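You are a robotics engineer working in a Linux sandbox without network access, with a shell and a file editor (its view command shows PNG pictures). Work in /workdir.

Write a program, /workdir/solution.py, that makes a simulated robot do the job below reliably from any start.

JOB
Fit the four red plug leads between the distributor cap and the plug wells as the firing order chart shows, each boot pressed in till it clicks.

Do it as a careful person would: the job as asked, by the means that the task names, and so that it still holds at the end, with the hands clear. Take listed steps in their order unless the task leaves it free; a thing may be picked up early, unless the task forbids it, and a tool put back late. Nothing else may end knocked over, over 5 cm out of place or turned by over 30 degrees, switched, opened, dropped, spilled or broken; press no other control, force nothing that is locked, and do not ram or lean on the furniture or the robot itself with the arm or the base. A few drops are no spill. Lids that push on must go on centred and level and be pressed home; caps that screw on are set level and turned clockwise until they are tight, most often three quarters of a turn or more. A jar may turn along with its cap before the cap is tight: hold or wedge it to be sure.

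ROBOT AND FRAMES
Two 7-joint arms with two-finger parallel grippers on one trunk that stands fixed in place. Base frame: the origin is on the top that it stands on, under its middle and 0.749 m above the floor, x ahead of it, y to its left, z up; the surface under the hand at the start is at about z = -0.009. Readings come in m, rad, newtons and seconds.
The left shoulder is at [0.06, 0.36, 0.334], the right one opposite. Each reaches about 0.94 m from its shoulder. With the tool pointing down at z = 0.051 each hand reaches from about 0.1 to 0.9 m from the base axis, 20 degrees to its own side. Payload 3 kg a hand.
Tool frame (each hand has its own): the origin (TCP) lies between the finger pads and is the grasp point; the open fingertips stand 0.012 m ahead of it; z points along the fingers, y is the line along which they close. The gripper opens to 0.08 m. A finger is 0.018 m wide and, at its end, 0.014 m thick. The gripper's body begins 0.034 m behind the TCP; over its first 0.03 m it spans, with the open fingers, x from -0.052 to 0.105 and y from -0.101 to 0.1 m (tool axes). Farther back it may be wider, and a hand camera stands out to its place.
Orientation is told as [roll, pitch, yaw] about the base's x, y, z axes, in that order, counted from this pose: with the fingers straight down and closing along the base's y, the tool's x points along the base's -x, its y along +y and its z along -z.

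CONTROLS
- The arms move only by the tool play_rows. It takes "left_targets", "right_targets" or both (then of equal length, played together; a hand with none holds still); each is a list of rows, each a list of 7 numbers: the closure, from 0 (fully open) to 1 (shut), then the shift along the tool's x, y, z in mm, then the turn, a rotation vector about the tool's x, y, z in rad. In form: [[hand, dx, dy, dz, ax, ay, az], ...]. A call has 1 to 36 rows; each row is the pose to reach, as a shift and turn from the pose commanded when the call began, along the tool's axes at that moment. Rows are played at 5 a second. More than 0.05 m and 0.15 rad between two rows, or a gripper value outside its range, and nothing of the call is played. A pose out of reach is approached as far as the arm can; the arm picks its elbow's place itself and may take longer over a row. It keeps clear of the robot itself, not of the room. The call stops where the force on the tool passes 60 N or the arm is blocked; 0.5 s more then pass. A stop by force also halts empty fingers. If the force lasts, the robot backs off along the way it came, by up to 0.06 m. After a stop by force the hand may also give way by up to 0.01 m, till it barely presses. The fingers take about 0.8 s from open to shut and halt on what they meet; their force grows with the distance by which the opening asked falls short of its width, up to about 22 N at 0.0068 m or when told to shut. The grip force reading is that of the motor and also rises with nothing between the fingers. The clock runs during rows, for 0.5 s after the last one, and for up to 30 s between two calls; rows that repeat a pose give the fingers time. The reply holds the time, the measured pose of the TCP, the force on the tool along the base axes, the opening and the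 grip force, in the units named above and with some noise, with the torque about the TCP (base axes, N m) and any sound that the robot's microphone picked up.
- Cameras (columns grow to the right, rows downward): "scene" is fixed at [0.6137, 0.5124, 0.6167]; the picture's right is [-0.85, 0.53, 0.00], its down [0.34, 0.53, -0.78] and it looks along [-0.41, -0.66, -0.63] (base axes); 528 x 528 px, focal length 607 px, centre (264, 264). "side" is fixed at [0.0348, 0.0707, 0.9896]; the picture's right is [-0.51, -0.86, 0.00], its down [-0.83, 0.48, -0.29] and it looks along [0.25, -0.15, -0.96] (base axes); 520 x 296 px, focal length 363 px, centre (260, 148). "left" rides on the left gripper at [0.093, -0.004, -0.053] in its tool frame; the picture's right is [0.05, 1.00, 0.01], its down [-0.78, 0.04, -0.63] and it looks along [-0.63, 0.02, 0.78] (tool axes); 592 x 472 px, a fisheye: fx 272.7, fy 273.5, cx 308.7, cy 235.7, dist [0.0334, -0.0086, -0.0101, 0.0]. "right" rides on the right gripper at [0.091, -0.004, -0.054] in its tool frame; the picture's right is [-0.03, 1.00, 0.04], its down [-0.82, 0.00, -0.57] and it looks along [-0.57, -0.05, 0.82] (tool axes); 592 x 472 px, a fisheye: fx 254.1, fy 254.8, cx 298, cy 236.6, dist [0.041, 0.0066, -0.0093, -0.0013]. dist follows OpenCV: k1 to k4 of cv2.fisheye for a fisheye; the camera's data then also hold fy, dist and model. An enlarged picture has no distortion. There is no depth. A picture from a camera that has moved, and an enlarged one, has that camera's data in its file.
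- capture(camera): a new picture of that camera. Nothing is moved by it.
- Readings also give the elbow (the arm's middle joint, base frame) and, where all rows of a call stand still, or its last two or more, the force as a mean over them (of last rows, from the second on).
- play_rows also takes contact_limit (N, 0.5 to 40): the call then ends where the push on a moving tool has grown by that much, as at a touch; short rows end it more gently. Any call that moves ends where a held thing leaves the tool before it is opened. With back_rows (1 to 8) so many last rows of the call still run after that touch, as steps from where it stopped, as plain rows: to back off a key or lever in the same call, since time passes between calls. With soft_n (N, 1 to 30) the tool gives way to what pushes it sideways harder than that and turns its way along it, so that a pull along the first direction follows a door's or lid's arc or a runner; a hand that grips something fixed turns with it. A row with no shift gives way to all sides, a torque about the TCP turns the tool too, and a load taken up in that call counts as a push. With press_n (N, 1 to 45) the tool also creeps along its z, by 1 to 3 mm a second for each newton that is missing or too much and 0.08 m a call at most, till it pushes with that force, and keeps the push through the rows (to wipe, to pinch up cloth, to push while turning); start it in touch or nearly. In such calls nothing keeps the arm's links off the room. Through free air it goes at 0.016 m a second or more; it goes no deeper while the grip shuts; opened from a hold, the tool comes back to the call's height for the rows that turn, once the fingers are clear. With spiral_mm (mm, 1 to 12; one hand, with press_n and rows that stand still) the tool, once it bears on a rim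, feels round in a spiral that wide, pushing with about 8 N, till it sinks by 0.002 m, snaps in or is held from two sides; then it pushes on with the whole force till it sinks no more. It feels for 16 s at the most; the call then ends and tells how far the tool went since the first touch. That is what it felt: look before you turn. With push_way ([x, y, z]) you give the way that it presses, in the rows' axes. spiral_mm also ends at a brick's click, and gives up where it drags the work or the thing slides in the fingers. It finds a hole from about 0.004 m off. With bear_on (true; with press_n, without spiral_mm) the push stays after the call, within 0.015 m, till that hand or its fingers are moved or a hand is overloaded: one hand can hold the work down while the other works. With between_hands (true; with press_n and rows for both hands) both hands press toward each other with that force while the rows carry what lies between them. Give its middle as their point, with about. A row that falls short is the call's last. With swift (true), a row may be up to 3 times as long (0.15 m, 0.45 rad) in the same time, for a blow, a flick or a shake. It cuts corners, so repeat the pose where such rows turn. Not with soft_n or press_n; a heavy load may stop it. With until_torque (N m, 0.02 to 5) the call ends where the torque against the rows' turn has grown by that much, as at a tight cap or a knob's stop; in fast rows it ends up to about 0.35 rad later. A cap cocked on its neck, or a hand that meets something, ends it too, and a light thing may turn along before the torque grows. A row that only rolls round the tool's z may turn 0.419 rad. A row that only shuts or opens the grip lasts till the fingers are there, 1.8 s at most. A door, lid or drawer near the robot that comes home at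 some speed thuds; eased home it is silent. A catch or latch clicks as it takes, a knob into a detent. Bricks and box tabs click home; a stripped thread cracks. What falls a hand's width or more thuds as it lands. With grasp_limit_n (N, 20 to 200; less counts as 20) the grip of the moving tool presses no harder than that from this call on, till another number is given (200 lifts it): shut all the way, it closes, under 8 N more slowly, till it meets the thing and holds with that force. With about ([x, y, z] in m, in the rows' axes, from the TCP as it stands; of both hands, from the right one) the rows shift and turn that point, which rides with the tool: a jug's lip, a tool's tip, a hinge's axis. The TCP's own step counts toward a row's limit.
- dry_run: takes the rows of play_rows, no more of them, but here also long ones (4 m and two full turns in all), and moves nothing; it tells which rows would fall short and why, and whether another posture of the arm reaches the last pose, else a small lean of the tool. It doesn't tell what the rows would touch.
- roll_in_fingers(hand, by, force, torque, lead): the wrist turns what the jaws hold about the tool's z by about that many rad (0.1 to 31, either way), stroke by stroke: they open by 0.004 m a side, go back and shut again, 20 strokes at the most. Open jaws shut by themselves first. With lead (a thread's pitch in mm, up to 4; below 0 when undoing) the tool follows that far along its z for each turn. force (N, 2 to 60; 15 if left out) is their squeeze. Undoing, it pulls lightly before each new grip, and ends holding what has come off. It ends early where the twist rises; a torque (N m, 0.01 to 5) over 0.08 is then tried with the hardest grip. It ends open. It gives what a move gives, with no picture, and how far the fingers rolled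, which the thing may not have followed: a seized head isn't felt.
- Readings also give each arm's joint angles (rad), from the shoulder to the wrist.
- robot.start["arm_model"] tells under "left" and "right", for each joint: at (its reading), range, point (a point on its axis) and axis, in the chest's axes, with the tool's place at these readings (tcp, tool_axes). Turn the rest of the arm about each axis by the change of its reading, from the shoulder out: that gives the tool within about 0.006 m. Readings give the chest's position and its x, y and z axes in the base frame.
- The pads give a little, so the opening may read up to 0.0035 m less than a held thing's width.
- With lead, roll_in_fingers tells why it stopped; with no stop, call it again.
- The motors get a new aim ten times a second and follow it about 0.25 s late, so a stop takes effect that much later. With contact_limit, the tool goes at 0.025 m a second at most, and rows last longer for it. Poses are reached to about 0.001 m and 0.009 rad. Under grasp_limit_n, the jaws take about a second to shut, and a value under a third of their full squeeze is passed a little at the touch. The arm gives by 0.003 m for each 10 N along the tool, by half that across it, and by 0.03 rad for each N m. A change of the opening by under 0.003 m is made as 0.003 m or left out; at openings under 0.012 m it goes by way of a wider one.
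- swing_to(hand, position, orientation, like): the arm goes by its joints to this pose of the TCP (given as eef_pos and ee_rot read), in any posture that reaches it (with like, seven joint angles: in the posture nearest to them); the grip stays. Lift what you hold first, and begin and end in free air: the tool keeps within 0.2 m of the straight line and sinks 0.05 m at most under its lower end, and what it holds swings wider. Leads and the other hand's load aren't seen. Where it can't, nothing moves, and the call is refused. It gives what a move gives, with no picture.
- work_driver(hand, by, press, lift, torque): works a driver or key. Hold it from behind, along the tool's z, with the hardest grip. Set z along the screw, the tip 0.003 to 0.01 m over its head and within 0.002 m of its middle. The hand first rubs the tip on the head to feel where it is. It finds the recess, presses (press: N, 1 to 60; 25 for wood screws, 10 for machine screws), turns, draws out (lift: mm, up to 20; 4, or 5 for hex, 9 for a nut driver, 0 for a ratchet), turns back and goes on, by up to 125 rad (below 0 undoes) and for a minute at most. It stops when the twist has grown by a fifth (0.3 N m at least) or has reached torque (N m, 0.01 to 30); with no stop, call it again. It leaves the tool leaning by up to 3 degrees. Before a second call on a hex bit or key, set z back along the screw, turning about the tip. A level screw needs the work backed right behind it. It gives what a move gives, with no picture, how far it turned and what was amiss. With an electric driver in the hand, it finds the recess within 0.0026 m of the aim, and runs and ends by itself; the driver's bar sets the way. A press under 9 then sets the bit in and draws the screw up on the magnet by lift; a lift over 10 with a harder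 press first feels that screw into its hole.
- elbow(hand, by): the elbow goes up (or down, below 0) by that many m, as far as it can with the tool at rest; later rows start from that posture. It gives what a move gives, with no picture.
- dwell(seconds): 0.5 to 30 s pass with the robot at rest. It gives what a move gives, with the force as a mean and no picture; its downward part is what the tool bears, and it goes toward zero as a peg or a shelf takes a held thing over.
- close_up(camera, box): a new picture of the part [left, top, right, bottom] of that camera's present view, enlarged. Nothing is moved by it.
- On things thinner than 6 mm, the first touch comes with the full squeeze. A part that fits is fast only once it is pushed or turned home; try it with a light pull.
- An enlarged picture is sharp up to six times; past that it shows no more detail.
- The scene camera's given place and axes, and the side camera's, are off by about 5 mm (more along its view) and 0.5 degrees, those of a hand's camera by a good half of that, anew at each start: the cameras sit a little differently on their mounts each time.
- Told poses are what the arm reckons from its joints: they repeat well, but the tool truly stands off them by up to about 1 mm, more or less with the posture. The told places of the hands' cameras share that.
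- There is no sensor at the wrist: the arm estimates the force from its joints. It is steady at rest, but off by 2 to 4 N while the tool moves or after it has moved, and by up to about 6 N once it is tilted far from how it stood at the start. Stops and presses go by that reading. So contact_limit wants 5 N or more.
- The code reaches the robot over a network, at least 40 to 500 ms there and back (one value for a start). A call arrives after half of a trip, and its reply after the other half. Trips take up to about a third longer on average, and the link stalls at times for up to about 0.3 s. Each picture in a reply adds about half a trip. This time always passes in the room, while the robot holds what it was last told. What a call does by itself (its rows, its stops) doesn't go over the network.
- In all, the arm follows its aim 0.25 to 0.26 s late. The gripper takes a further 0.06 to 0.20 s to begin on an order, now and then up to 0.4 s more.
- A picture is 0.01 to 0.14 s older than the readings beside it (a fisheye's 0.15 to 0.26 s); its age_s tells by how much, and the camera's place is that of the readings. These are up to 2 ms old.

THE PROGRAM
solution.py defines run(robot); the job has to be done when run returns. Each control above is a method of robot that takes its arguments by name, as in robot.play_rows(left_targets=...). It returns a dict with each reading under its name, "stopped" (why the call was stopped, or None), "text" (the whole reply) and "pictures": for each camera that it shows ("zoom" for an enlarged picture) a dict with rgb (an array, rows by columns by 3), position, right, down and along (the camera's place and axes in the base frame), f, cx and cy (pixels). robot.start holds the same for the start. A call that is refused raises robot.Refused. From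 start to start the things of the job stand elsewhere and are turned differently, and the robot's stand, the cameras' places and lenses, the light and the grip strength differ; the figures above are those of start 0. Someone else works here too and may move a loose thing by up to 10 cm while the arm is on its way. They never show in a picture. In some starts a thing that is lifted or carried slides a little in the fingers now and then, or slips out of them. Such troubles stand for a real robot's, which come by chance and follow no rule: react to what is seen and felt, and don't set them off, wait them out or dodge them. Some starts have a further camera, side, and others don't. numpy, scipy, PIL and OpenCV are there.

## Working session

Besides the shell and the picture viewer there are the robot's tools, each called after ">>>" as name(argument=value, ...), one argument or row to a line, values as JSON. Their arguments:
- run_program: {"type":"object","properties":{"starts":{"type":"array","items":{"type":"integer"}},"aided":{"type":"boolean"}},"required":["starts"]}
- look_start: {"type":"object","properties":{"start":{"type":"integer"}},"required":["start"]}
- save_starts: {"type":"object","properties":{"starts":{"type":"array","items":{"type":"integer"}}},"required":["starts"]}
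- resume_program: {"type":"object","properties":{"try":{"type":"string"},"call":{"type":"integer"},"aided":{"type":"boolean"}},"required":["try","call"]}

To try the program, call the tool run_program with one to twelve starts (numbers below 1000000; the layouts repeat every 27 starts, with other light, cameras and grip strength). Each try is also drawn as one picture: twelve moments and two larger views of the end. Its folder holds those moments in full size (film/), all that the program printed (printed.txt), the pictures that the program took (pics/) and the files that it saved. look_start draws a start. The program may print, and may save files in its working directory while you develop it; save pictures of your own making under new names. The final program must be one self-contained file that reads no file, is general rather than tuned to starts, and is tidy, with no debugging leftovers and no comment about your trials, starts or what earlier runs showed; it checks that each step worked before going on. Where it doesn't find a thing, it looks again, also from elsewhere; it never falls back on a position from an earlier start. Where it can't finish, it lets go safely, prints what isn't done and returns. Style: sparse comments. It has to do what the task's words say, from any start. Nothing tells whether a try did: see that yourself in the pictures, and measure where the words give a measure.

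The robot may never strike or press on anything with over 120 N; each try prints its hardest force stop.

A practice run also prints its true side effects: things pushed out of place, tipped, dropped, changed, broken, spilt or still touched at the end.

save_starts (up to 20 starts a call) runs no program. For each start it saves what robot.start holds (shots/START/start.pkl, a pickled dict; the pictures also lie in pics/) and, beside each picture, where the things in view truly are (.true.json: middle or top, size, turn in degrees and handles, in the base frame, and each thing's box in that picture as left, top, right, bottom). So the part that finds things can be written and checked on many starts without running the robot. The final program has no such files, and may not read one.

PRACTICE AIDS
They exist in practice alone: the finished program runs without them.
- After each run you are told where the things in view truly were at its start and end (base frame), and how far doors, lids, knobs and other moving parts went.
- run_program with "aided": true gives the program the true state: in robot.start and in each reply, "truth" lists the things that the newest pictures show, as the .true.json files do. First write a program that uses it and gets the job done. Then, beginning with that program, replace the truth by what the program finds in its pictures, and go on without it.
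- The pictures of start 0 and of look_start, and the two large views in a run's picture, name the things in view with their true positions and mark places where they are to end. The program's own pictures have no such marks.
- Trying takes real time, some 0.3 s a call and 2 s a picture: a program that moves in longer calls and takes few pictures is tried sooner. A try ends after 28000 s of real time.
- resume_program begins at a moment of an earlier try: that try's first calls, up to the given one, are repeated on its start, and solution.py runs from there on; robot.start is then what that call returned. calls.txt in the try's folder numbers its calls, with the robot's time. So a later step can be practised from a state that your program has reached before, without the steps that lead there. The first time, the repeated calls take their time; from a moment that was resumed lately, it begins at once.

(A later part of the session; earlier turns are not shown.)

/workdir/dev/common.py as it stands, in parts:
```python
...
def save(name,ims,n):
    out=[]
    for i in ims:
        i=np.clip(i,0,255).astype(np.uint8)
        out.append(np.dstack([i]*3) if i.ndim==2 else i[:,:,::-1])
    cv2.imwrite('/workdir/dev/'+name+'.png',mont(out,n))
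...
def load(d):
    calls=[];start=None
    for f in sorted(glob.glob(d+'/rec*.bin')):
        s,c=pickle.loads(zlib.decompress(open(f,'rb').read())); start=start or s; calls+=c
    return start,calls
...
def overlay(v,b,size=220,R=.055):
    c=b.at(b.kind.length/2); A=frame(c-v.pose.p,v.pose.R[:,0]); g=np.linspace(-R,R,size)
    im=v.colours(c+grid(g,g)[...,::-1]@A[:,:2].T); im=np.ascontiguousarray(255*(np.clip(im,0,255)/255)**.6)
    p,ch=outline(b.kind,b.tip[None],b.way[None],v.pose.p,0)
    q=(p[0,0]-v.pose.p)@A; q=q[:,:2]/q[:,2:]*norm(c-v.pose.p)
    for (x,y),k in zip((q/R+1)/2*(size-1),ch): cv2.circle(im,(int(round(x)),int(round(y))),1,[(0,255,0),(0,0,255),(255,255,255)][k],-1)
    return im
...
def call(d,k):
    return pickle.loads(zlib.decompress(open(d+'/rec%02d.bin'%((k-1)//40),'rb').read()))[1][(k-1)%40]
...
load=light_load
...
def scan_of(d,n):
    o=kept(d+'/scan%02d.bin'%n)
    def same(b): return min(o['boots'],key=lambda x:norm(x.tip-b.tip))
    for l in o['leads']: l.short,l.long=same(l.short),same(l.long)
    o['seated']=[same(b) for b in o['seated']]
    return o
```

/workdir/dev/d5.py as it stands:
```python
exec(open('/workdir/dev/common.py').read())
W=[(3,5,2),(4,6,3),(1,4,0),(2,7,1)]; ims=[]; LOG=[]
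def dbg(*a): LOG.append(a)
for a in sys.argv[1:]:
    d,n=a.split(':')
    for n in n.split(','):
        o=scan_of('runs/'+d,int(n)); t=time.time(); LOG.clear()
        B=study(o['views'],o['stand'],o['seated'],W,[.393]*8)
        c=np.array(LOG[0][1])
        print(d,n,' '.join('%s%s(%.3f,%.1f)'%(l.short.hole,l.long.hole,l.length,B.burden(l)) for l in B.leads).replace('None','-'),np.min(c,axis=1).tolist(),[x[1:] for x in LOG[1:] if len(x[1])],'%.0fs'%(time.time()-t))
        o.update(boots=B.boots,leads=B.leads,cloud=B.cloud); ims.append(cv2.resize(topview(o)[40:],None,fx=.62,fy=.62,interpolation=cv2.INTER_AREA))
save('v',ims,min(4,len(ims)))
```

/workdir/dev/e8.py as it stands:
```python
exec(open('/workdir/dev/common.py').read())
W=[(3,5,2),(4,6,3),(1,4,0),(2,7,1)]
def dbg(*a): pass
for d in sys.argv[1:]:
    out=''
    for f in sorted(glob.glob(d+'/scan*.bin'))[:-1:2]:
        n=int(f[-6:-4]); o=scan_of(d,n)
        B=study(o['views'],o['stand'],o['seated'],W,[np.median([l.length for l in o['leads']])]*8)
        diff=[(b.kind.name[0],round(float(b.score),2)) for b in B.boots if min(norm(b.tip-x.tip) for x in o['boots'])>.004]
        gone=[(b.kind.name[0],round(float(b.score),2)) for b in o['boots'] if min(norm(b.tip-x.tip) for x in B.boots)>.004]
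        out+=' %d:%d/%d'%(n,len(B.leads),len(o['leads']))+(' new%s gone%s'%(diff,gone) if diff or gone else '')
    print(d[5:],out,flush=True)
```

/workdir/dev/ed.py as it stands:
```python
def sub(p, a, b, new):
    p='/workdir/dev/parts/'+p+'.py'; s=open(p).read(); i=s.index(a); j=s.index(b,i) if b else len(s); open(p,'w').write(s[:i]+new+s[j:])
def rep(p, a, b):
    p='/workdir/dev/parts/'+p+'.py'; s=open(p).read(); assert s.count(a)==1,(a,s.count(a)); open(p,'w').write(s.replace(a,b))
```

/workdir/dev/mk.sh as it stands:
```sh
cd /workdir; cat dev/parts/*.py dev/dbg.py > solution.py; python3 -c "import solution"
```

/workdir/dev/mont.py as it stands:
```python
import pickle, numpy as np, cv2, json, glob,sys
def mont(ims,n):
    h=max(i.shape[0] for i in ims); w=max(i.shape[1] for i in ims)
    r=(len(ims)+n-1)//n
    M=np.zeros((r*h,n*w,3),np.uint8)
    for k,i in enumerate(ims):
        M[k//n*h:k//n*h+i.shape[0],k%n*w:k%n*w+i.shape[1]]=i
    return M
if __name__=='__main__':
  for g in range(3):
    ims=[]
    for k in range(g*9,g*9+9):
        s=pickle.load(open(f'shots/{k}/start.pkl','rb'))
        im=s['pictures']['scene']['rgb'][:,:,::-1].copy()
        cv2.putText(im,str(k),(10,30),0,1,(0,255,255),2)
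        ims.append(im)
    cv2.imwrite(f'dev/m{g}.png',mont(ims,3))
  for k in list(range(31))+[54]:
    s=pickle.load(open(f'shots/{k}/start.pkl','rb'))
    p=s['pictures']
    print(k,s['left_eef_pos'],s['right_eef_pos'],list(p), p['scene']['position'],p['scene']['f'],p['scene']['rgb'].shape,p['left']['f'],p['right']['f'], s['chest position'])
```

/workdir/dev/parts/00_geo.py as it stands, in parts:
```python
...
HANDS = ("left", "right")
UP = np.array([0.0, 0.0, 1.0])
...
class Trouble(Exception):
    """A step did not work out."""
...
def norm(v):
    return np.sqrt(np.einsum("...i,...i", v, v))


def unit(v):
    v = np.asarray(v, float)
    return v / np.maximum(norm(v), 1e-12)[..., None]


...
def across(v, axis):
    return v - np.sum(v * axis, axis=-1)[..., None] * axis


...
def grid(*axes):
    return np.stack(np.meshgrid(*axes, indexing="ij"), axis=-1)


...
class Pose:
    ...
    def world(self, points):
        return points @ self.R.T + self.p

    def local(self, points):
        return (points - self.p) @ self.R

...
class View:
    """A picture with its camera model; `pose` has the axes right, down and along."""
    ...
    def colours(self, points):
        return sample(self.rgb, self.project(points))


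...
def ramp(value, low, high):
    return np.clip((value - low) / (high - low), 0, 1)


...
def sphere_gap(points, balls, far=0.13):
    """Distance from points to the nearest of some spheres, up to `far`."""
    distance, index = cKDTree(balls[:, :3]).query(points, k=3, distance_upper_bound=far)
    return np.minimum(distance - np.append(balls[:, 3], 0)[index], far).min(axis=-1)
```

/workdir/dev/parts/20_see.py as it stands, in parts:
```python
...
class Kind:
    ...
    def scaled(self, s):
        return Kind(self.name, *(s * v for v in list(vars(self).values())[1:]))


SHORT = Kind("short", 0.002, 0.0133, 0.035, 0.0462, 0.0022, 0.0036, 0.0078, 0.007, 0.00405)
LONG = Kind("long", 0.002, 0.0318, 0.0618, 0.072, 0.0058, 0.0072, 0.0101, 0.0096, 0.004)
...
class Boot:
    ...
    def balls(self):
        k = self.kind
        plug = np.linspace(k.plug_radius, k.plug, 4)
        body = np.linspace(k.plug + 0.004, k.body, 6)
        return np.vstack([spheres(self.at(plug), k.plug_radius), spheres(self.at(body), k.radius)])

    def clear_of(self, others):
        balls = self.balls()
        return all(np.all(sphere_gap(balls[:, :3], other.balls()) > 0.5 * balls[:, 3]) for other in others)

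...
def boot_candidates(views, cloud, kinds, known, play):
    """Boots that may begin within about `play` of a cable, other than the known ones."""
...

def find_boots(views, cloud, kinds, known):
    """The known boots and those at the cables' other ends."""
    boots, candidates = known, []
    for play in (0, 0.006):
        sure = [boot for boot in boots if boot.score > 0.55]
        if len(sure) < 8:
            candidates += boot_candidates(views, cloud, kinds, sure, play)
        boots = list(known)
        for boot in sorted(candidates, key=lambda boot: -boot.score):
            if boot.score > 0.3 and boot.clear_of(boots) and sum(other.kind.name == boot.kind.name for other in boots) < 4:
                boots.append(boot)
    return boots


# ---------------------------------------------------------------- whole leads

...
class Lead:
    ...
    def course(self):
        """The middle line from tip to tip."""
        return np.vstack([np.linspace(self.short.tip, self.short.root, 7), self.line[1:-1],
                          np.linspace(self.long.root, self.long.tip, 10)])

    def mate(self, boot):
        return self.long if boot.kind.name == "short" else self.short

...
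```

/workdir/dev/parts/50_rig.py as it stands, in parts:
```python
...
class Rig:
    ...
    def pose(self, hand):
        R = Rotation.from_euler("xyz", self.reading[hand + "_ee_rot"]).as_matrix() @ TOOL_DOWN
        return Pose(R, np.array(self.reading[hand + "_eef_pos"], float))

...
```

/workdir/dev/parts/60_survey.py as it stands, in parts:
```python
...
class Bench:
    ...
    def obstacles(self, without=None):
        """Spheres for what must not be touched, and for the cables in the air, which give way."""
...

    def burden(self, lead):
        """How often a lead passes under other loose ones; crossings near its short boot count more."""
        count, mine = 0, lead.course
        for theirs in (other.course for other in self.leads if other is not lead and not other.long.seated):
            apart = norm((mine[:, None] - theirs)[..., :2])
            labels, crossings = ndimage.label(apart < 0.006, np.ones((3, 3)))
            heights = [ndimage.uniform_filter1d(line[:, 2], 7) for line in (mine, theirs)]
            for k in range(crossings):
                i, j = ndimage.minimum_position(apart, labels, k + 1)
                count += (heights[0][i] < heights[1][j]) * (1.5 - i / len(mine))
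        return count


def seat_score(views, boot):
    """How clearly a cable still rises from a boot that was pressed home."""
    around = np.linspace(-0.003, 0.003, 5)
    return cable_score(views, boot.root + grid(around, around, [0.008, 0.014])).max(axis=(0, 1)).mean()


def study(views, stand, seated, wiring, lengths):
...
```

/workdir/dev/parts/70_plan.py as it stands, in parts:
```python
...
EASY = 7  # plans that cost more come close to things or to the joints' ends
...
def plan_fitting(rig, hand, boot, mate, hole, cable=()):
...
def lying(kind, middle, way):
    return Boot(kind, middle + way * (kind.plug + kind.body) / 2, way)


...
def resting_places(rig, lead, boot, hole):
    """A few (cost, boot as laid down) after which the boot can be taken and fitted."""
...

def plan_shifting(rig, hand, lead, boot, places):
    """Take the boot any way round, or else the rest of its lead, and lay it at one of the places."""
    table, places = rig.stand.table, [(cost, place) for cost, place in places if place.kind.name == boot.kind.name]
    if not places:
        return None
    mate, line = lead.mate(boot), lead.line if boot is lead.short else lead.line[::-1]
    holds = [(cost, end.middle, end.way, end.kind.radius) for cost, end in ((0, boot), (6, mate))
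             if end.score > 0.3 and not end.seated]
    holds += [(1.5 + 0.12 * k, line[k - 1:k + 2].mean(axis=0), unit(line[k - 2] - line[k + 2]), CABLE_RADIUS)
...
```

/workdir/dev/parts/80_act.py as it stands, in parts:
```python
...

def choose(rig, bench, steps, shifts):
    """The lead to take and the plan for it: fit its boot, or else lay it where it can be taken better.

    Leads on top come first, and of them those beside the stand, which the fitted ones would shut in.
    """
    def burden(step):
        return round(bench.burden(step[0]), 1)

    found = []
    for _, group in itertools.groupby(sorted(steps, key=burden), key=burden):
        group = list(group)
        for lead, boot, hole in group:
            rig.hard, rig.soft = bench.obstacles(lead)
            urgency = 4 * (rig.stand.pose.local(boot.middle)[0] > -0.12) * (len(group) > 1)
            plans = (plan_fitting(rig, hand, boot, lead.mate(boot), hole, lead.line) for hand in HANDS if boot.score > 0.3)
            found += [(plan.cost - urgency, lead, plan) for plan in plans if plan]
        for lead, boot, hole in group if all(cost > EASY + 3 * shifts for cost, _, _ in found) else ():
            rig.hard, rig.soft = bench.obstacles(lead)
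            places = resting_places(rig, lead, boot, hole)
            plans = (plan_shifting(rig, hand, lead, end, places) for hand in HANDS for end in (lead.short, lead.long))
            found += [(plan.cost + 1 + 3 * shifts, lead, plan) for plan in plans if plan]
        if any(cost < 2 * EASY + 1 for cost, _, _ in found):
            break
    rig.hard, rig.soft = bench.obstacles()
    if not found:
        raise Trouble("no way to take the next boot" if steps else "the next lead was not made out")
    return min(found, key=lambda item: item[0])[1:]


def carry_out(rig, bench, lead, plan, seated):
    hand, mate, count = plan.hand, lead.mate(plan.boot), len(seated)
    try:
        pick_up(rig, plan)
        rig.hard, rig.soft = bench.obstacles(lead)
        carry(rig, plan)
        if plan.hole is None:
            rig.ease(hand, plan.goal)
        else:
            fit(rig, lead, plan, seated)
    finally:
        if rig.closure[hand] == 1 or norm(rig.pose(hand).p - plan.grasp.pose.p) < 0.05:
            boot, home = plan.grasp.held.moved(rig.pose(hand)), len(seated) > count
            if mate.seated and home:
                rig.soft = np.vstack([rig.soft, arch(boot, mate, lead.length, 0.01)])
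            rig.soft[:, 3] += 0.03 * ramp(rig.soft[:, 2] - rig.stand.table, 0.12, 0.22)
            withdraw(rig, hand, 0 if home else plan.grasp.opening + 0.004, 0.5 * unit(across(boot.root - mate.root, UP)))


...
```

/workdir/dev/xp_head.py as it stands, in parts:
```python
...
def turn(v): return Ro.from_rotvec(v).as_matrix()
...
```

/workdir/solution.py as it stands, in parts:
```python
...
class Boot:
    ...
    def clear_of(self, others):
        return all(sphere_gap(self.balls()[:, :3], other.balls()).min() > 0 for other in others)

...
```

```bash
cd /workdir && cat > dev/e9.py <<'E'
exec(open('/workdir/dev/common.py').read())
def dbg(*a): pass
ims=[]
for a in sys.argv[1:]:
    d,n=a.split(':'); o=scan_of('runs/'+d,int(n)); S=o['stand']; kinds=[SHORT.scaled(S.scale),LONG.scaled(S.scale)]
    bs=find_boots(o['views'],o['cloud'],kinds,o['seated'])
    new=[b for b in bs if min(norm(b.tip-x.tip) for x in o['boots'])>.004]; gone=[b for b in o['boots'] if min(norm(b.tip-x.tip) for x in bs)>.004]
    for t,L in(('new',new),('gone',gone)):
        for b in L:
            print(a,t,b.tip,b.way.round(2),'%.2f'%b.score,b.clear_of([x for x in bs if x not in new]))
            ims+=[overlay(v,b) for v in o['views']]
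save('v',ims,6)
E
python3 dev/e9.py 024_start70:4 020_start0:2
```

```text
020_start0:2 new [ 0.1674 -0.3466  0.0047] [-0.06 -1.    0.03] 0.45 True
020_start0:2 new [ 0.1911 -0.1717 -0.0061] [-0.15 -0.98 -0.14] 0.44 True
020_start0:2 gone [ 0.1776 -0.2716 -0.0038] [-0.06 -0.98 -0.17] 0.35 True
020_start0:2 gone [ 0.2232 -0.3558  0.0021] [ 0.46 -0.88 -0.11] 0.56 False
```

View /workdir/dev/v.png

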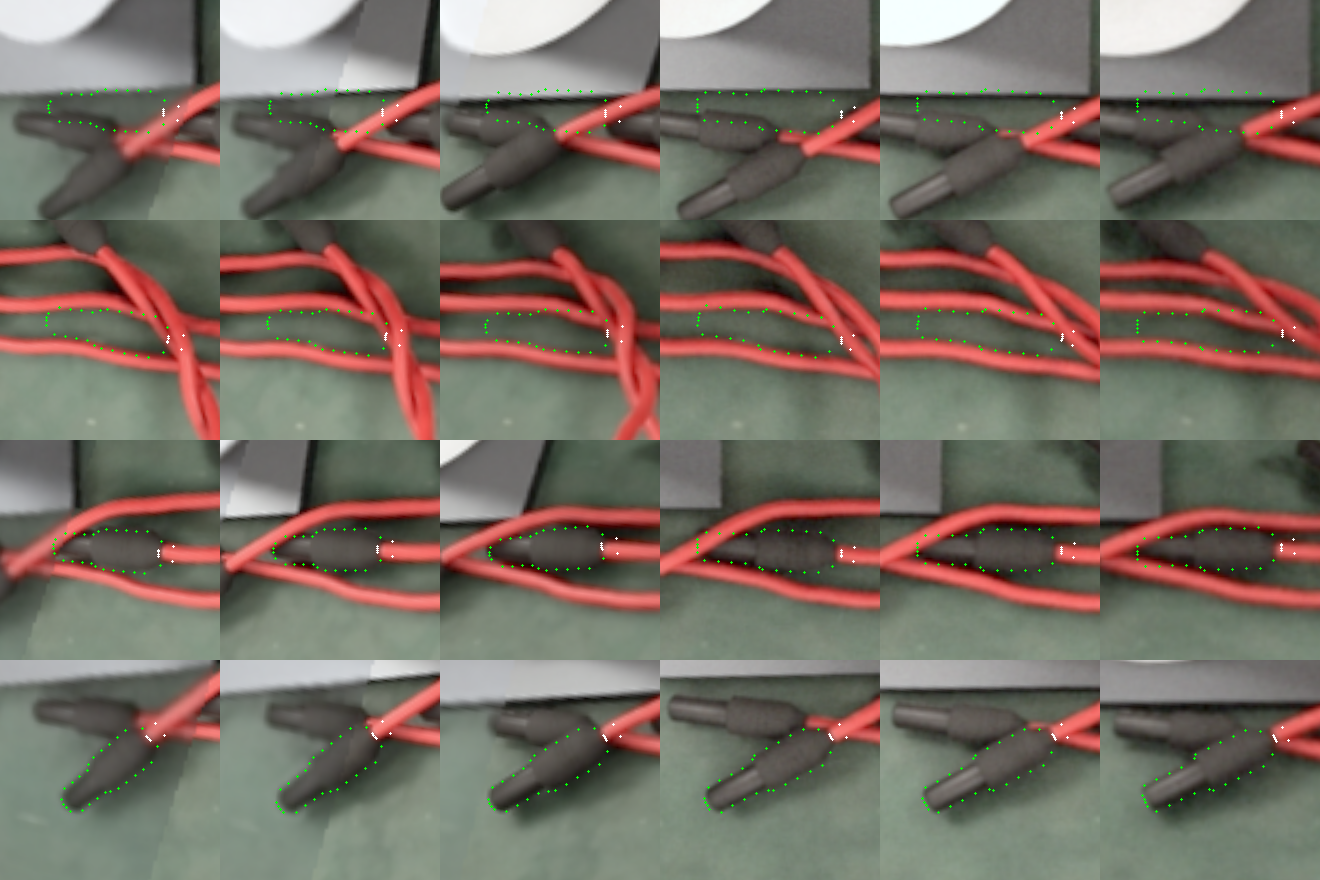

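```bash
cd /workdir && cat > /tmp/p.py <<'E'
exec(open('dev/ed.py').read())
rep('20_see','''        balls = self.balls()
        return all(np.all(sphere_gap(balls[:, :3], other.balls()) > 0.5 * balls[:, 3]) for other in others)''','''        return all(sphere_gap(self.balls()[:, :3], other.balls()).min() > 0 for other in others)''')
sub('20_see','def find_boots(','# ---------------------------------------------------------------- whole leads','''def find_boots(views, cloud, kinds, known):
    """The known boots and those at the cables' other ends."""
    boots, candidates = known, []
    for play, least in ((0, 0.3), (0.006, 0.52)):
        sure = [boot for boot in boots if boot.score > least]
        if len(sure) < 8:
            candidates += [boot for boot in boot_candidates(views, cloud, kinds, sure, play) if boot.score > least]
        boots = list(known)
        for boot in sorted(candidates, key=lambda boot: -boot.score):
            if boot.clear_of(boots) and sum(other.kind.name == boot.kind.name for other in boots) < 4:
                boots.append(boot)
    return boots


''')
E
python3 /tmp/p.py; (python3 dev/d5.py 025_start81:3,4,5,6,7,8,9 > /tmp/a.txt &  OMP_NUM_THREADS=1 timeout 420 python3 dev/e8.py runs/020_start0 runs/024_start70 > /tmp/b.txt; wait); cat /tmp/a.txt /tmp/b.txt; python3 dev/sum.py 020_start0 | head -8 | cut -c1-160; cat dev/c14.py
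```

```text
025_start81 3 52(0.391,0.0) 6-(0.395,0.7) --(0.390,1.1) --(0.391,0.0) [0.05, 0.12, 0.13, 0.03] [] 11s
025_start81 4 52(0.392,0.0) 6-(0.392,0.7) --(0.390,1.1) --(0.391,0.0) [0.03, 0.12, 0.12, 0.06] [] 10s
025_start81 5 52(0.393,0.0) 6-(0.392,0.7) --(0.392,1.1) --(0.391,0.0) [0.04, 0.11, 0.13, 0.05] [] 10s
025_start81 6 52(0.391,0.0) 6-(0.393,0.7) --(0.391,1.1) --(0.392,0.0) [0.02, 0.11, 0.13, 0.05] [] 14s
025_start81 7 52(0.393,0.0) 6-(0.393,0.7) --(0.390,0.0) --(0.391,0.0) [0.03, 0.11, 0.14, 0.05] [] 10s
025_start81 8 52(0.391,0.0) 6-(0.396,0.0) --(0.393,1.1) --(0.393,0.0) [0.03, 0.11, 0.12, 0.03] [] 13s
025_start81 9 52(0.391,0.0) 6-(0.392,0.7) --(0.390,1.1) --(0.391,0.0) [0.03, 0.12, 0.11, 0.03] [] 10s
020_start0  0:4/4 2:4/4 4:4/4 new[('s', 0.11)] gone[('s', 0.11)] 6:4/4 8:4/4 10:4/4 12:4/4 14:4/4 16:4/4 18:4/4 20:4/4 new[('s', 0.19), ('l', 0.66)] gone[('l', 0.02)]
024_start70  0:4/4 2:4/4 4:4/4 new[('l', 0.38)] gone[('l', 0.45)] 6:4/4 8:4/4 10:4/4
== 020_start0
0) llllssss -- --* -- -- | h5 s (-5,31,0) l c2.2 g0.3 sl50 ro0 sk0 az-17 #55 P21!
1) llllsss 5-* -- --* -- | h- l (-13,-10,1) l c6.3 g2.6 sl90 ro-1 sk50 az-147 #103
2) llllsss 5- --*(0.365) --* --*(0.354) | h2 l (-25,-5,1) l c4.1 g1.4 sl50 ro-3 sk-28 az-22 #143 H1(.01,0mm,0°) H2(.36,-12mm,-2°) T:the boot cannot be brought u
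3) llllsss 5- --* --* --* | h2 l (-25,-5,2) l c4.4 g2.3 sl50 ro1 sk-15 az-17 #193 H1(.30,-4mm,0°) RG P21!
4) lllsss 52 -- -- -- | h- l (-13,-8,2) l c7.4 g0.6 sl52 ro19 sk0 az-158 #253
5) lllsss 52 --* --* -- | h- l (-18,-10,2) l c6.5 g2.5 sl96 ro0 sk-10 az78 #297
6) lllsss 52 -- -- -- | h6 s (2,-19,6) l c4.4 g1.2 sl64 ro-8 sk0 az0 #339 P21!
exec(open('/workdir/dev/common.py').read())
np.set_printoptions(precision=3)
ims=[]
for a in sys.argv[1:]:
    d,n=a.split(':'); d='runs/'+d; o=scan_of(d,int(n)); rig=fake_rig(d,o['stand']); B=bench_of(o); rig.hard,rig.soft=B.obstacles()
    W=[(3,5,2),(4,6,3),(1,4,0),(2,7,1)]; t=time.time(); print('=====',a)
    ex=B.things
    try:
        lead,plan=choose(rig,B,next_steps(B,W,o['seated']),0); print(plan.hole,describe(plan,rig.stand),rig.stand.pose.local(plan.grasp.pose.p),rig.stand.pose.local(plan.goal.p))
        sh=np.vstack([finger_spheres(plan.grasp.opening),rig.shell[plan.hand]]); ex=np.vstack([ex,np.column_stack([plan.grasp.pose.world(sh[:,:3]),sh[:,3]])])
    except Trouble as e: print(e)
    print('%.1fs'%(time.time()-t)); ims.append(cv2.resize(topview(o,ex),None,fx=.8,fy=.8,interpolation=cv2.INTER_AREA))
save('v',ims,2)
```

```bash
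cd /workdir && cat > dev/e10.py <<'E'
exec(open('/workdir/dev/common.py').read())
def dbg(*a): pass
W=[(3,5,2),(4,6,3),(1,4,0),(2,7,1)]
out={}
for d in sorted(glob.glob('runs/02[0-5]_*')):
    for f in sorted(glob.glob(d+'/scan*.bin')):
        n=int(f[-6:-4]); o=scan_of(d,n)
        if len(o['seated'])%2==0: continue
        L=study(o['views'],o['stand'],o['seated'],W,[.393]*8).leads if d.endswith('start81') else o['leads']
        out[d[5:],n]=[(l.short.hole,l.long.hole,l.course) for l in L]
pickle.dump(out,open('/tmp/courses.pkl','wb'))
E
python3 dev/e10.py; cat > dev/e11.py <<'E'
exec(open('/workdir/dev/common.py').read())
out=pickle.load(open('/tmp/courses.pkl','rb')); print(len(out))
for key,L in out.items():
    if key[0]=='020_start0' and key[1]>3: continue
    for s,l,mine in L:
        if s is None or l is not None: continue
        for s2,l2,th in L:
            if s2 is not None: continue
            th=np.vstack([np.linspace(a,b,4,endpoint=False) for a,b in zip(th,th[1:])])
            ap=norm((mine[:,None]-th)[...,:2]); j=ap.argmin(1); d=mine-th[j]; ok=(ap.min(1)<.009)&(abs(d[:,2])<.025)
            if ok.any():
                sg=np.sign(np.cross(np.gradient(th,axis=0)[j],d)[:,2])
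                print(key,len(mine)-np.flatnonzero(ok)[0],' '.join('%d/%d'%(round(a*1e3),round(b*1e3)) for a,b in zip((sg*ap.min(1))[ok],d[ok,2])))
E
python3 dev/e11.py | cut -c1-170 | head -70
```

```text
193
('020_start0', 1) 26 -5/22 -6/16 -8/9 -8/3 -6/-2 -3/-6 1/-8 5/-9 8/-8 9/1 7/4 4/5 0/6 -4/7 -8/6
('020_start0', 2) 21 5/24 1/22 -4/18
('020_start0', 2) 17 7/14 2/14 -3/14 -8/14
('020_start0', 2) 27 -6/24 -6/21 -7/18 -6/16 -4/13 -4/11 -3/11 -4/12 -7/11
('020_start0', 3) 23 -8/-5 -5/-7 -2/-5 -1/-3 -1/-1 1/1 1/2 3/7 7/4 9/13 8/15 8/16 7/17 7/17 6/17 5/18 3/17 1/17 -1/15 -4/9
('020_start0', 3) 14 -6/25
('020_start0', 3) 12 1/20 -7/19
('020_start1', 8) 6 -8/23
('020_start10', 4) 4 -5/22 -4/16 -3/10 -2/5
('020_start20', 5) 22 4/13 -1/9 -5/5 -8/1 -8/-2 -7/-4 -4/-5 -1/-4 1/-4 3/-6 5/-9 7/-11
('020_start20', 5) 9 6/18 3/16 -1/15 -8/11
('020_start20', 6) 23 6/14 2/8 -1/2 0/0 0/-1 0/-1 1/-1 1/-1 1/-1 -1/-1 -1/0 -1/0 1/0 -1/0 -1/0 -1/1 -1/1 -1/1 -1/2 -3/2
('020_start20', 7) 7 -3/23 -8/16
('020_start20', 7) 6 4/16 -5/13
('020_start23', 4) 4 1/20 -5/13
('020_start26', 6) 5 2/24 -3/18 -7/12
('020_start3', 1) 4 -1/23 -7/16
('021_start44', 3) 5 -5/25 -8/19
('021_start48', 1) 1 9/1
('021_start53', 3) 5 -4/25 -6/18
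('021_start57', 3) 5 -8/22
('023_start56', 1) 5 6/25 -2/19
('023_start61', 3) 5 -2/22 -6/16
('023_start61', 5) 5 -3/19 -7/13
('024_start66', 1) 5 -4/20
('024_start66', 3) 4 6/18 -2/12
('024_start68', 1) 5 -6/24 -7/18
('024_start70', 1) 4 4/19 -3/13
('024_start70', 4) 4 -1/23 -6/15
('024_start70', 6) 4 -9/18
('025_start72', 3) 5 2/23 -2/16 -7/10
('025_start73', 1) 5 -3/24 -5/18 -8/12
('025_start76', 1) 4 -4/21 -8/14
('025_start79', 5) 4 -6/20
('025_start81', 1) 5 -5/20
('025_start81', 3) 22 9/24 4/18 -1/13 -6/7 -8/2 -8/-2 -6/-5 -3/-6 2/-7 6/-7 7/0
('025_start81', 4) 22 8/19 3/13 -1/7 -6/3 -8/-1 -8/-4 -5/-6 -1/-6 4/-6 7/-6
('025_start81', 5) 20 5/12 -1/6 -4/-1 -5/-6 -5/-8 -4/-8 1/-6 4/-5 8/-5 8/0
('025_start81', 6) 22 8/24 3/18 -2/12 -6/6 -8/1 -8/-3 -5/-5 0/-5 4/-5 8/-5 8/3
('025_start81', 7) 21 7/16 2/10 1/4 -1/0 -1/-1 -1/-2 1/-3 2/-4 6/-4 7/-1
('025_start81', 8) 22 8/16 4/9 -1/2 -4/-3 -5/-7 -5/-10 -3/-11 1/-10 5/-9 8/-8 8/2
('025_start81', 9) 22 8/21 3/14 -2/9 -6/3 -8/-2 -7/-6 -5/-7 -1/-7 3/-6 7/-6 8/0
```

```bash
cd /workdir && cat > dev/e12.py <<'E'
exec(open('/workdir/dev/common.py').read())
ims=[]
for d in sys.argv[1:]:
    o=scan_of('runs/'+d,0); S=o['stand']; start,calls=None,None
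    k=o['call']
    for j in range(k,k-20,-1):
        c=call('runs/'+d,j)
        if c[0]=='capture' and c[1]['camera']=='left': v=View(c[2]['pictures']['left'],'left')
    P=grid(np.arange(.35,-.6,-.002),np.arange(1.0,-.2,-.002),[0]); im=np.ascontiguousarray(v.colours(S.pose.world(P[:,:,0])))
    for y in (0,.4,.5,.6,.7):
        for x in (0,-.1,-.2,-.3): cv2.circle(im,(int((1-y)/.002),int((.35-x)/.002)),3,(255,255,0),-1)
    ims.append(im)
save('v',ims,2)
E
python3 dev/e12.py 021_start37 025_start81 025_start76 025_start78
```

```text
Traceback (most recent call last):
  File "/workdir/dev/e12.py", line 8, in <module>
    if c[0]=='capture' and c[1]['camera']=='left': v=View(c[2]['pictures']['left'],'left')
                                                          ~~~~^^^^^^^^^^^^
KeyError: 'pictures'
```

View /workdir/dev/v.png

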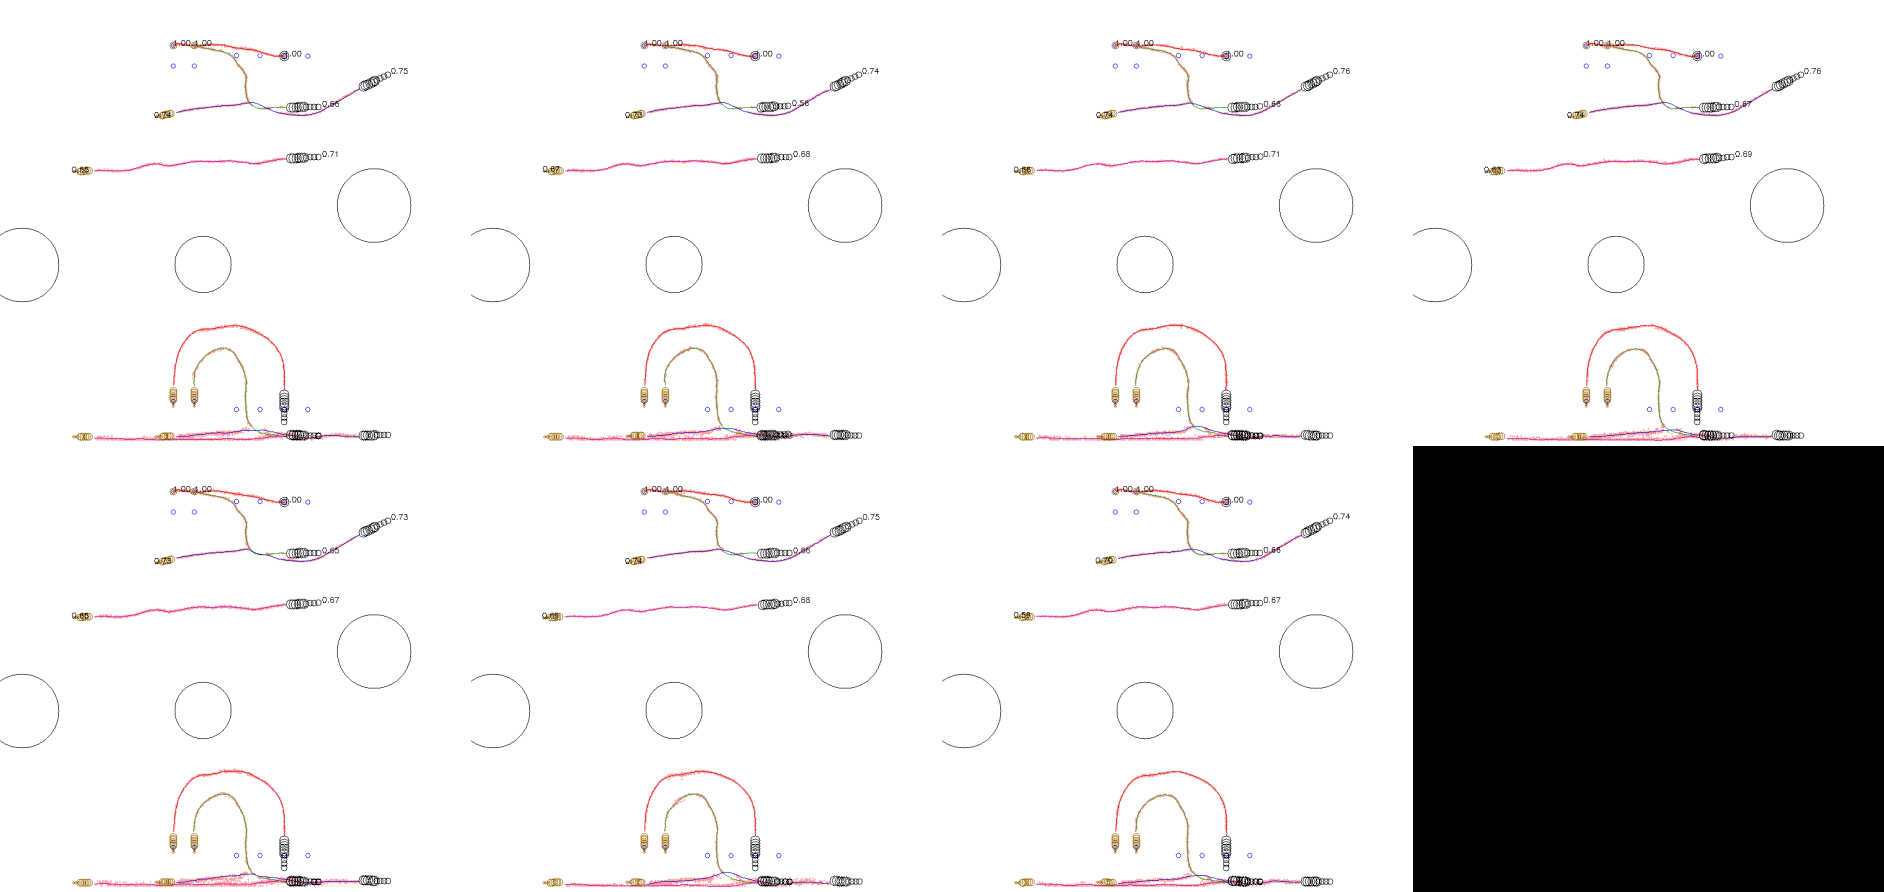

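```bash
cd /workdir && cat > dev/e12.py <<'E'
exec(open('/workdir/dev/common.py').read())
ims=[]
for d in sys.argv[1:]:
    o=scan_of('runs/'+d,0); S=o['stand']
    v=[v for v in o['views'] if v.camera=='left'][1]
    P=grid(np.arange(.3,-.5,-.0025),np.arange(1.0,-.2,-.0025),[0]); im=np.ascontiguousarray(v.colours(S.pose.world(P[:,:,0])))
    for y in (0,.4,.5,.6,.7):
        for x in (0,-.1,-.2,-.3): cv2.circle(im,(int((1-y)/.0025),int((.3-x)/.0025)),3,(255,255,0),-1)
    ims.append(im)
save('v',ims,2)
E
python3 dev/e12.py 021_start37 025_start81 025_start76 025_start78
```

```text
(no output)
```

View /workdir/dev/v.png

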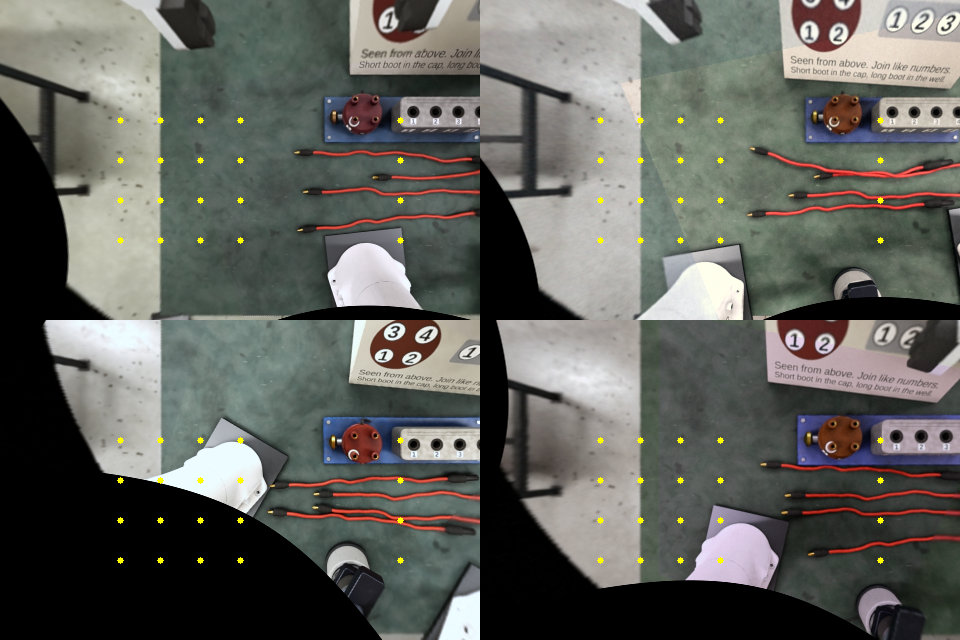

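```bash
cd /workdir && cat > /tmp/p.py <<'E'
exec(open('dev/ed.py').read())
sub('60_survey','    def burden(','def seat_score','''    def covering(self, lead):
        """The loose leads that lie on a lead, each with the first point of its course that they cover."""
        mine = lead.course
        for other in (other for other in self.leads if other is not lead and not other.long.seated):
            theirs = np.linspace(other.course[:-1], other.course[1:], 4, axis=1).reshape(-1, 3)
            off = theirs[cKDTree(theirs[:, :2]).query(mine[:, :2])[1]] - mine
            depths = np.maximum(off[:, 2] - 0.001, 0) * (norm(off[:, :2]) < 0.006)
            if depths.sum() > 0.003:
                yield other, np.flatnonzero(depths)[0]

    def burden(self, lead):
        """How much a lead is covered by others; this counts more near its short boot."""
        return sum(1.5 - first / len(lead.course) for _, first in self.covering(lead))


''')
rep('70_plan','''def plan_shifting(''','''def drawing_places(rig, lead, knot):
    """(cost, boot as laid down) for drawing a lead lengthwise past a point."""
    for boot in (lead.short, lead.long):
        places, span = [], across(boot.middle - knot, UP)
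        for angle, reach in itertools.product(np.linspace(-0.9, 0.9, 13), np.arange(0.7, 1.5, 0.15)):
            way = turn(angle * UP) @ unit(span)
            track = [*knot[:2], rig.stand.table + boot.kind.radius] + np.linspace(0.3, reach, 30)[:, None] * lead.length * way
            room = rig.room(track)
            if reach * lead.length > norm(span) + 0.1 and room[-1] > 0.03 and rig.stand.pose.local(track[-1])[1] < 0.52:
                cost = 2 * abs(angle) + 8 * (1.45 - reach) + 10 * ramp(room, 0.02, 0).mean()
                places.append((cost, lying(boot.kind, track[-1], way)))
        yield from sorted(places, key=lambda place: place[0])[:8]


def plan_shifting(''')
sub('80_act','def choose(','def carry_out(','''def shifting_plans(rig, lead, places):
    plans = (plan_shifting(rig, hand, lead, end, places) for hand in HANDS for end in (lead.short, lead.long))
    return [plan for plan in plans if plan]


def untangling(rig, bench):
    """(cost, lead, plan) for drawing away a loose lead that pins a half fitted one."""
    found = []
    for lead in (lead for lead in bench.leads if lead.short.seated != lead.long.seated):
        for other, first in bench.covering(lead):
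            rig.hard, rig.soft = bench.obstacles(other)
            places = [] if other.short.seated else list(drawing_places(rig, other, lead.course[first]))
            found += [(plan.cost, other, plan) for plan in shifting_plans(rig, other, places)]
    return found


def advancing(rig, bench, steps, shifts):
    """(cost, lead, plan) for fitting a boot, or else for laying it where it can be taken better.

    Leads on top come first, and of them those beside the stand, which the fitted ones would shut in.
    """
    def burden(step):
        return round(bench.burden(step[0]), 1)

    found = []
    for _, group in itertools.groupby(sorted(steps, key=burden), key=burden):
        group = list(group)
        for lead, boot, hole in group:
            rig.hard, rig.soft = bench.obstacles(lead)
            urgency = 4 * (rig.stand.pose.local(boot.middle)[0] > -0.12) * (len(group) > 1)
            plans = (plan_fitting(rig, hand, boot, lead.mate(boot), hole, lead.line) for hand in HANDS if boot.score > 0.3)
            found += [(plan.cost - urgency, lead, plan) for plan in plans if plan]
        for lead, boot, hole in group if all(cost > EASY + 3 * shifts for cost, _, _ in found) else ():
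            rig.hard, rig.soft = bench.obstacles(lead)
            plans = shifting_plans(rig, lead, resting_places(rig, lead, boot, hole))
            found += [(plan.cost + 1 + 3 * shifts, lead, plan) for plan in plans]
        if any(cost < 2 * EASY + 1 for cost, _, _ in found):
            break
    return found


def choose(rig, bench, steps, shifts):
    """The lead to take next and the plan for it; `shifts` counts the moves since a boot was last fitted."""
    found = (shifts < 3 and untangling(rig, bench)) or advancing(rig, bench, steps, shifts)
    rig.hard, rig.soft = bench.obstacles()
    if not found:
        raise Trouble("no way to take the next boot" if steps else "the next lead was not made out")
    return min(found, key=lambda item: item[0])[1:]


''')
E
python3 /tmp/p.py; sed -i 's/B=bench_of(o); rig.hard/W=[(3,5,2),(4,6,3),(1,4,0),(2,7,1)]; B=study(o["views"],o["stand"],o["seated"],W,[.393]*8); o.update(boots=B.boots,leads=B.leads); rig.hard/' dev/c14.py; python3 dev/c14.py 025_start81:3 020_start0:1 020_start20:5 | grep -v -E "^links" | cut -c1-150 | head -30
```

```text
===== 025_start81:3
  shift left 1305 [3, 3, 3, 3, 3, 3, 3, 3, 3, 3, 3, 3, 3, 3, 3, 3, 3, 3, 3, 3, 3, 3, 3, 3, 3, 3, 3, 3, 3, 3, 3, 3, 3, 3, 3, 3, 3]
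  shift left 1305 [0, 0, 0, 0, 0, 0, 0, 1, 1, 2, 2, 3, 3, 0, 1, 1, 0, 0, 0, 0, 1, 2, 0, 3, 0, 0, 1, 1, 0, 0, 0, 0, 0, 2, 0, 1, 1, 1]
  shift right 1305 [3, 3, 3, 3, 3, 3, 3, 3, 3, 3, 3, 3, 3, 3, 3, 3, 3, 3, 3, 3, 3, 3, 3, 3, 3, 3, 3, 3, 3, 3, 3, 3, 3, 3, 1, 3, 3, 3]
  shift right 1305 [0, 0, 0, 0, 0, 0, 0, 1, 1, 2, 2, 3, 3, 0, 1, 1, 0, 0, 0, 0, 1, 3, 0, 3, 0, 0, 2, 1, 0, 0, 0, 0, 0, 2, 0, 1, 1, 1]
None l c2.7 g0.5 sl110 ro0 sk0 az-95 [-0.119  0.141  0.015] [-0.056  0.504  0.018]
14.5s
===== 020_start0:1
  shift left 1710 [1, 2, 3, 3, 3, 3, 3, 3, 3, 3, 3, 0, 3, 3, 0, 3, 3, 3, 2, 3, 3, 3, 3, 3, 3, 3, 3, 3, 3, 3, 3, 3, 3, 3]
  shift left 1710 [0, 0, 0, 0, 0, 0, 0, 0, 0, 0, 0, 0, 0, 0, 0, 0, 0, 1, 1, 1, 1, 1, 0, 2, 1, 0, 0, 0, 0, 2, 1, 0, 1, 0, 0, 0, 0, 0]
  shift right 1710 [1, 2, 3, 3, 3, 3, 3, 3, 3, 3, 3, 0, 3, 3, 0, 3, 3, 3, 1, 2, 3, 3, 3, 3, 3, 3, 3, 3, 3, 3, 3, 3, 3, 3, 3]
  shift right 1710 [0, 0, 0, 0, 0, 0, 0, 0, 0, 0, 0, 0, 0, 0, 0, 0, 1, 1, 1, 1, 1, 0, 2, 1, 0, 0, 0, 0, 2, 1, 0, 1, 0, 0, 0, 0, 0]
None r c11.1 g8.0 sl65 ro-23 sk-39 az84 [-0.081  0.068  0.027] [-0.063  0.428  0.02 ]
12.7s
===== 020_start20:5
  shift left 2925 [3, 3, 3, 3, 3, 3, 3, 3, 3, 3, 3, 3, 3, 3, 3, 3, 3, 3, 3, 3, 3, 3, 3, 3, 3, 3, 3, 3, 3, 3, 3, 3, 0, 3, 3, 3, 3, 2, 2, 3]
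  shift left 2745 [3, 3, 2, 2, 1, 1, 3, 3, 1, 1, 1, 1, 3, 3, 3, 0, 0, 1, 3, 3, 1, 1, 1, 0, 0, 3, 3, 3, 0, 0, 0, 3, 3, 3, 3, 3, 0, 1, 3, 3]
  shift right 2925 [3, 3, 3, 3, 3, 3, 3, 3, 3, 3, 3, 3, 3, 3, 3, 3, 3, 3, 3, 3, 3, 3, 3, 3, 3, 3, 3, 3, 3, 3, 3, 3, 3, 3, 3, 3, 2, 2, 3, 3]
  shift right 2745 [3, 3, 2, 2, 1, 1, 3, 3, 1, 1, 1, 1, 3, 3, 3, 0, 0, 1, 2, 3, 0, 1, 1, 0, 0, 2, 3, 3, 0, 3, 3, 3, 1, 3, 3, 0, 1, 0, 1, 3]
None r c7.5 g4.2 sl93 ro20 sk-48 az-97 [-0.121 -0.051  0.036] [-0.138  0.305  0.018]
18.4s
```

```bash
cd /workdir && grep -c -E "def (untangling|advancing|drawing_places|covering|boot_candidates)" dev/parts/*.py | grep -v ":0" && sh dev/mk.sh && python3 -c "import ast;ast.parse(open('solution.py').read())" && ls runs | tail -3 && df -h /workdir | tail -1
```

```text
dev/parts/20_see.py:1
dev/parts/60_survey.py:1
dev/parts/70_plan.py:1
dev/parts/80_act.py:2
025_start78
025_start79
025_start81
/dev/vda        252G   11G   71G  13% /
```

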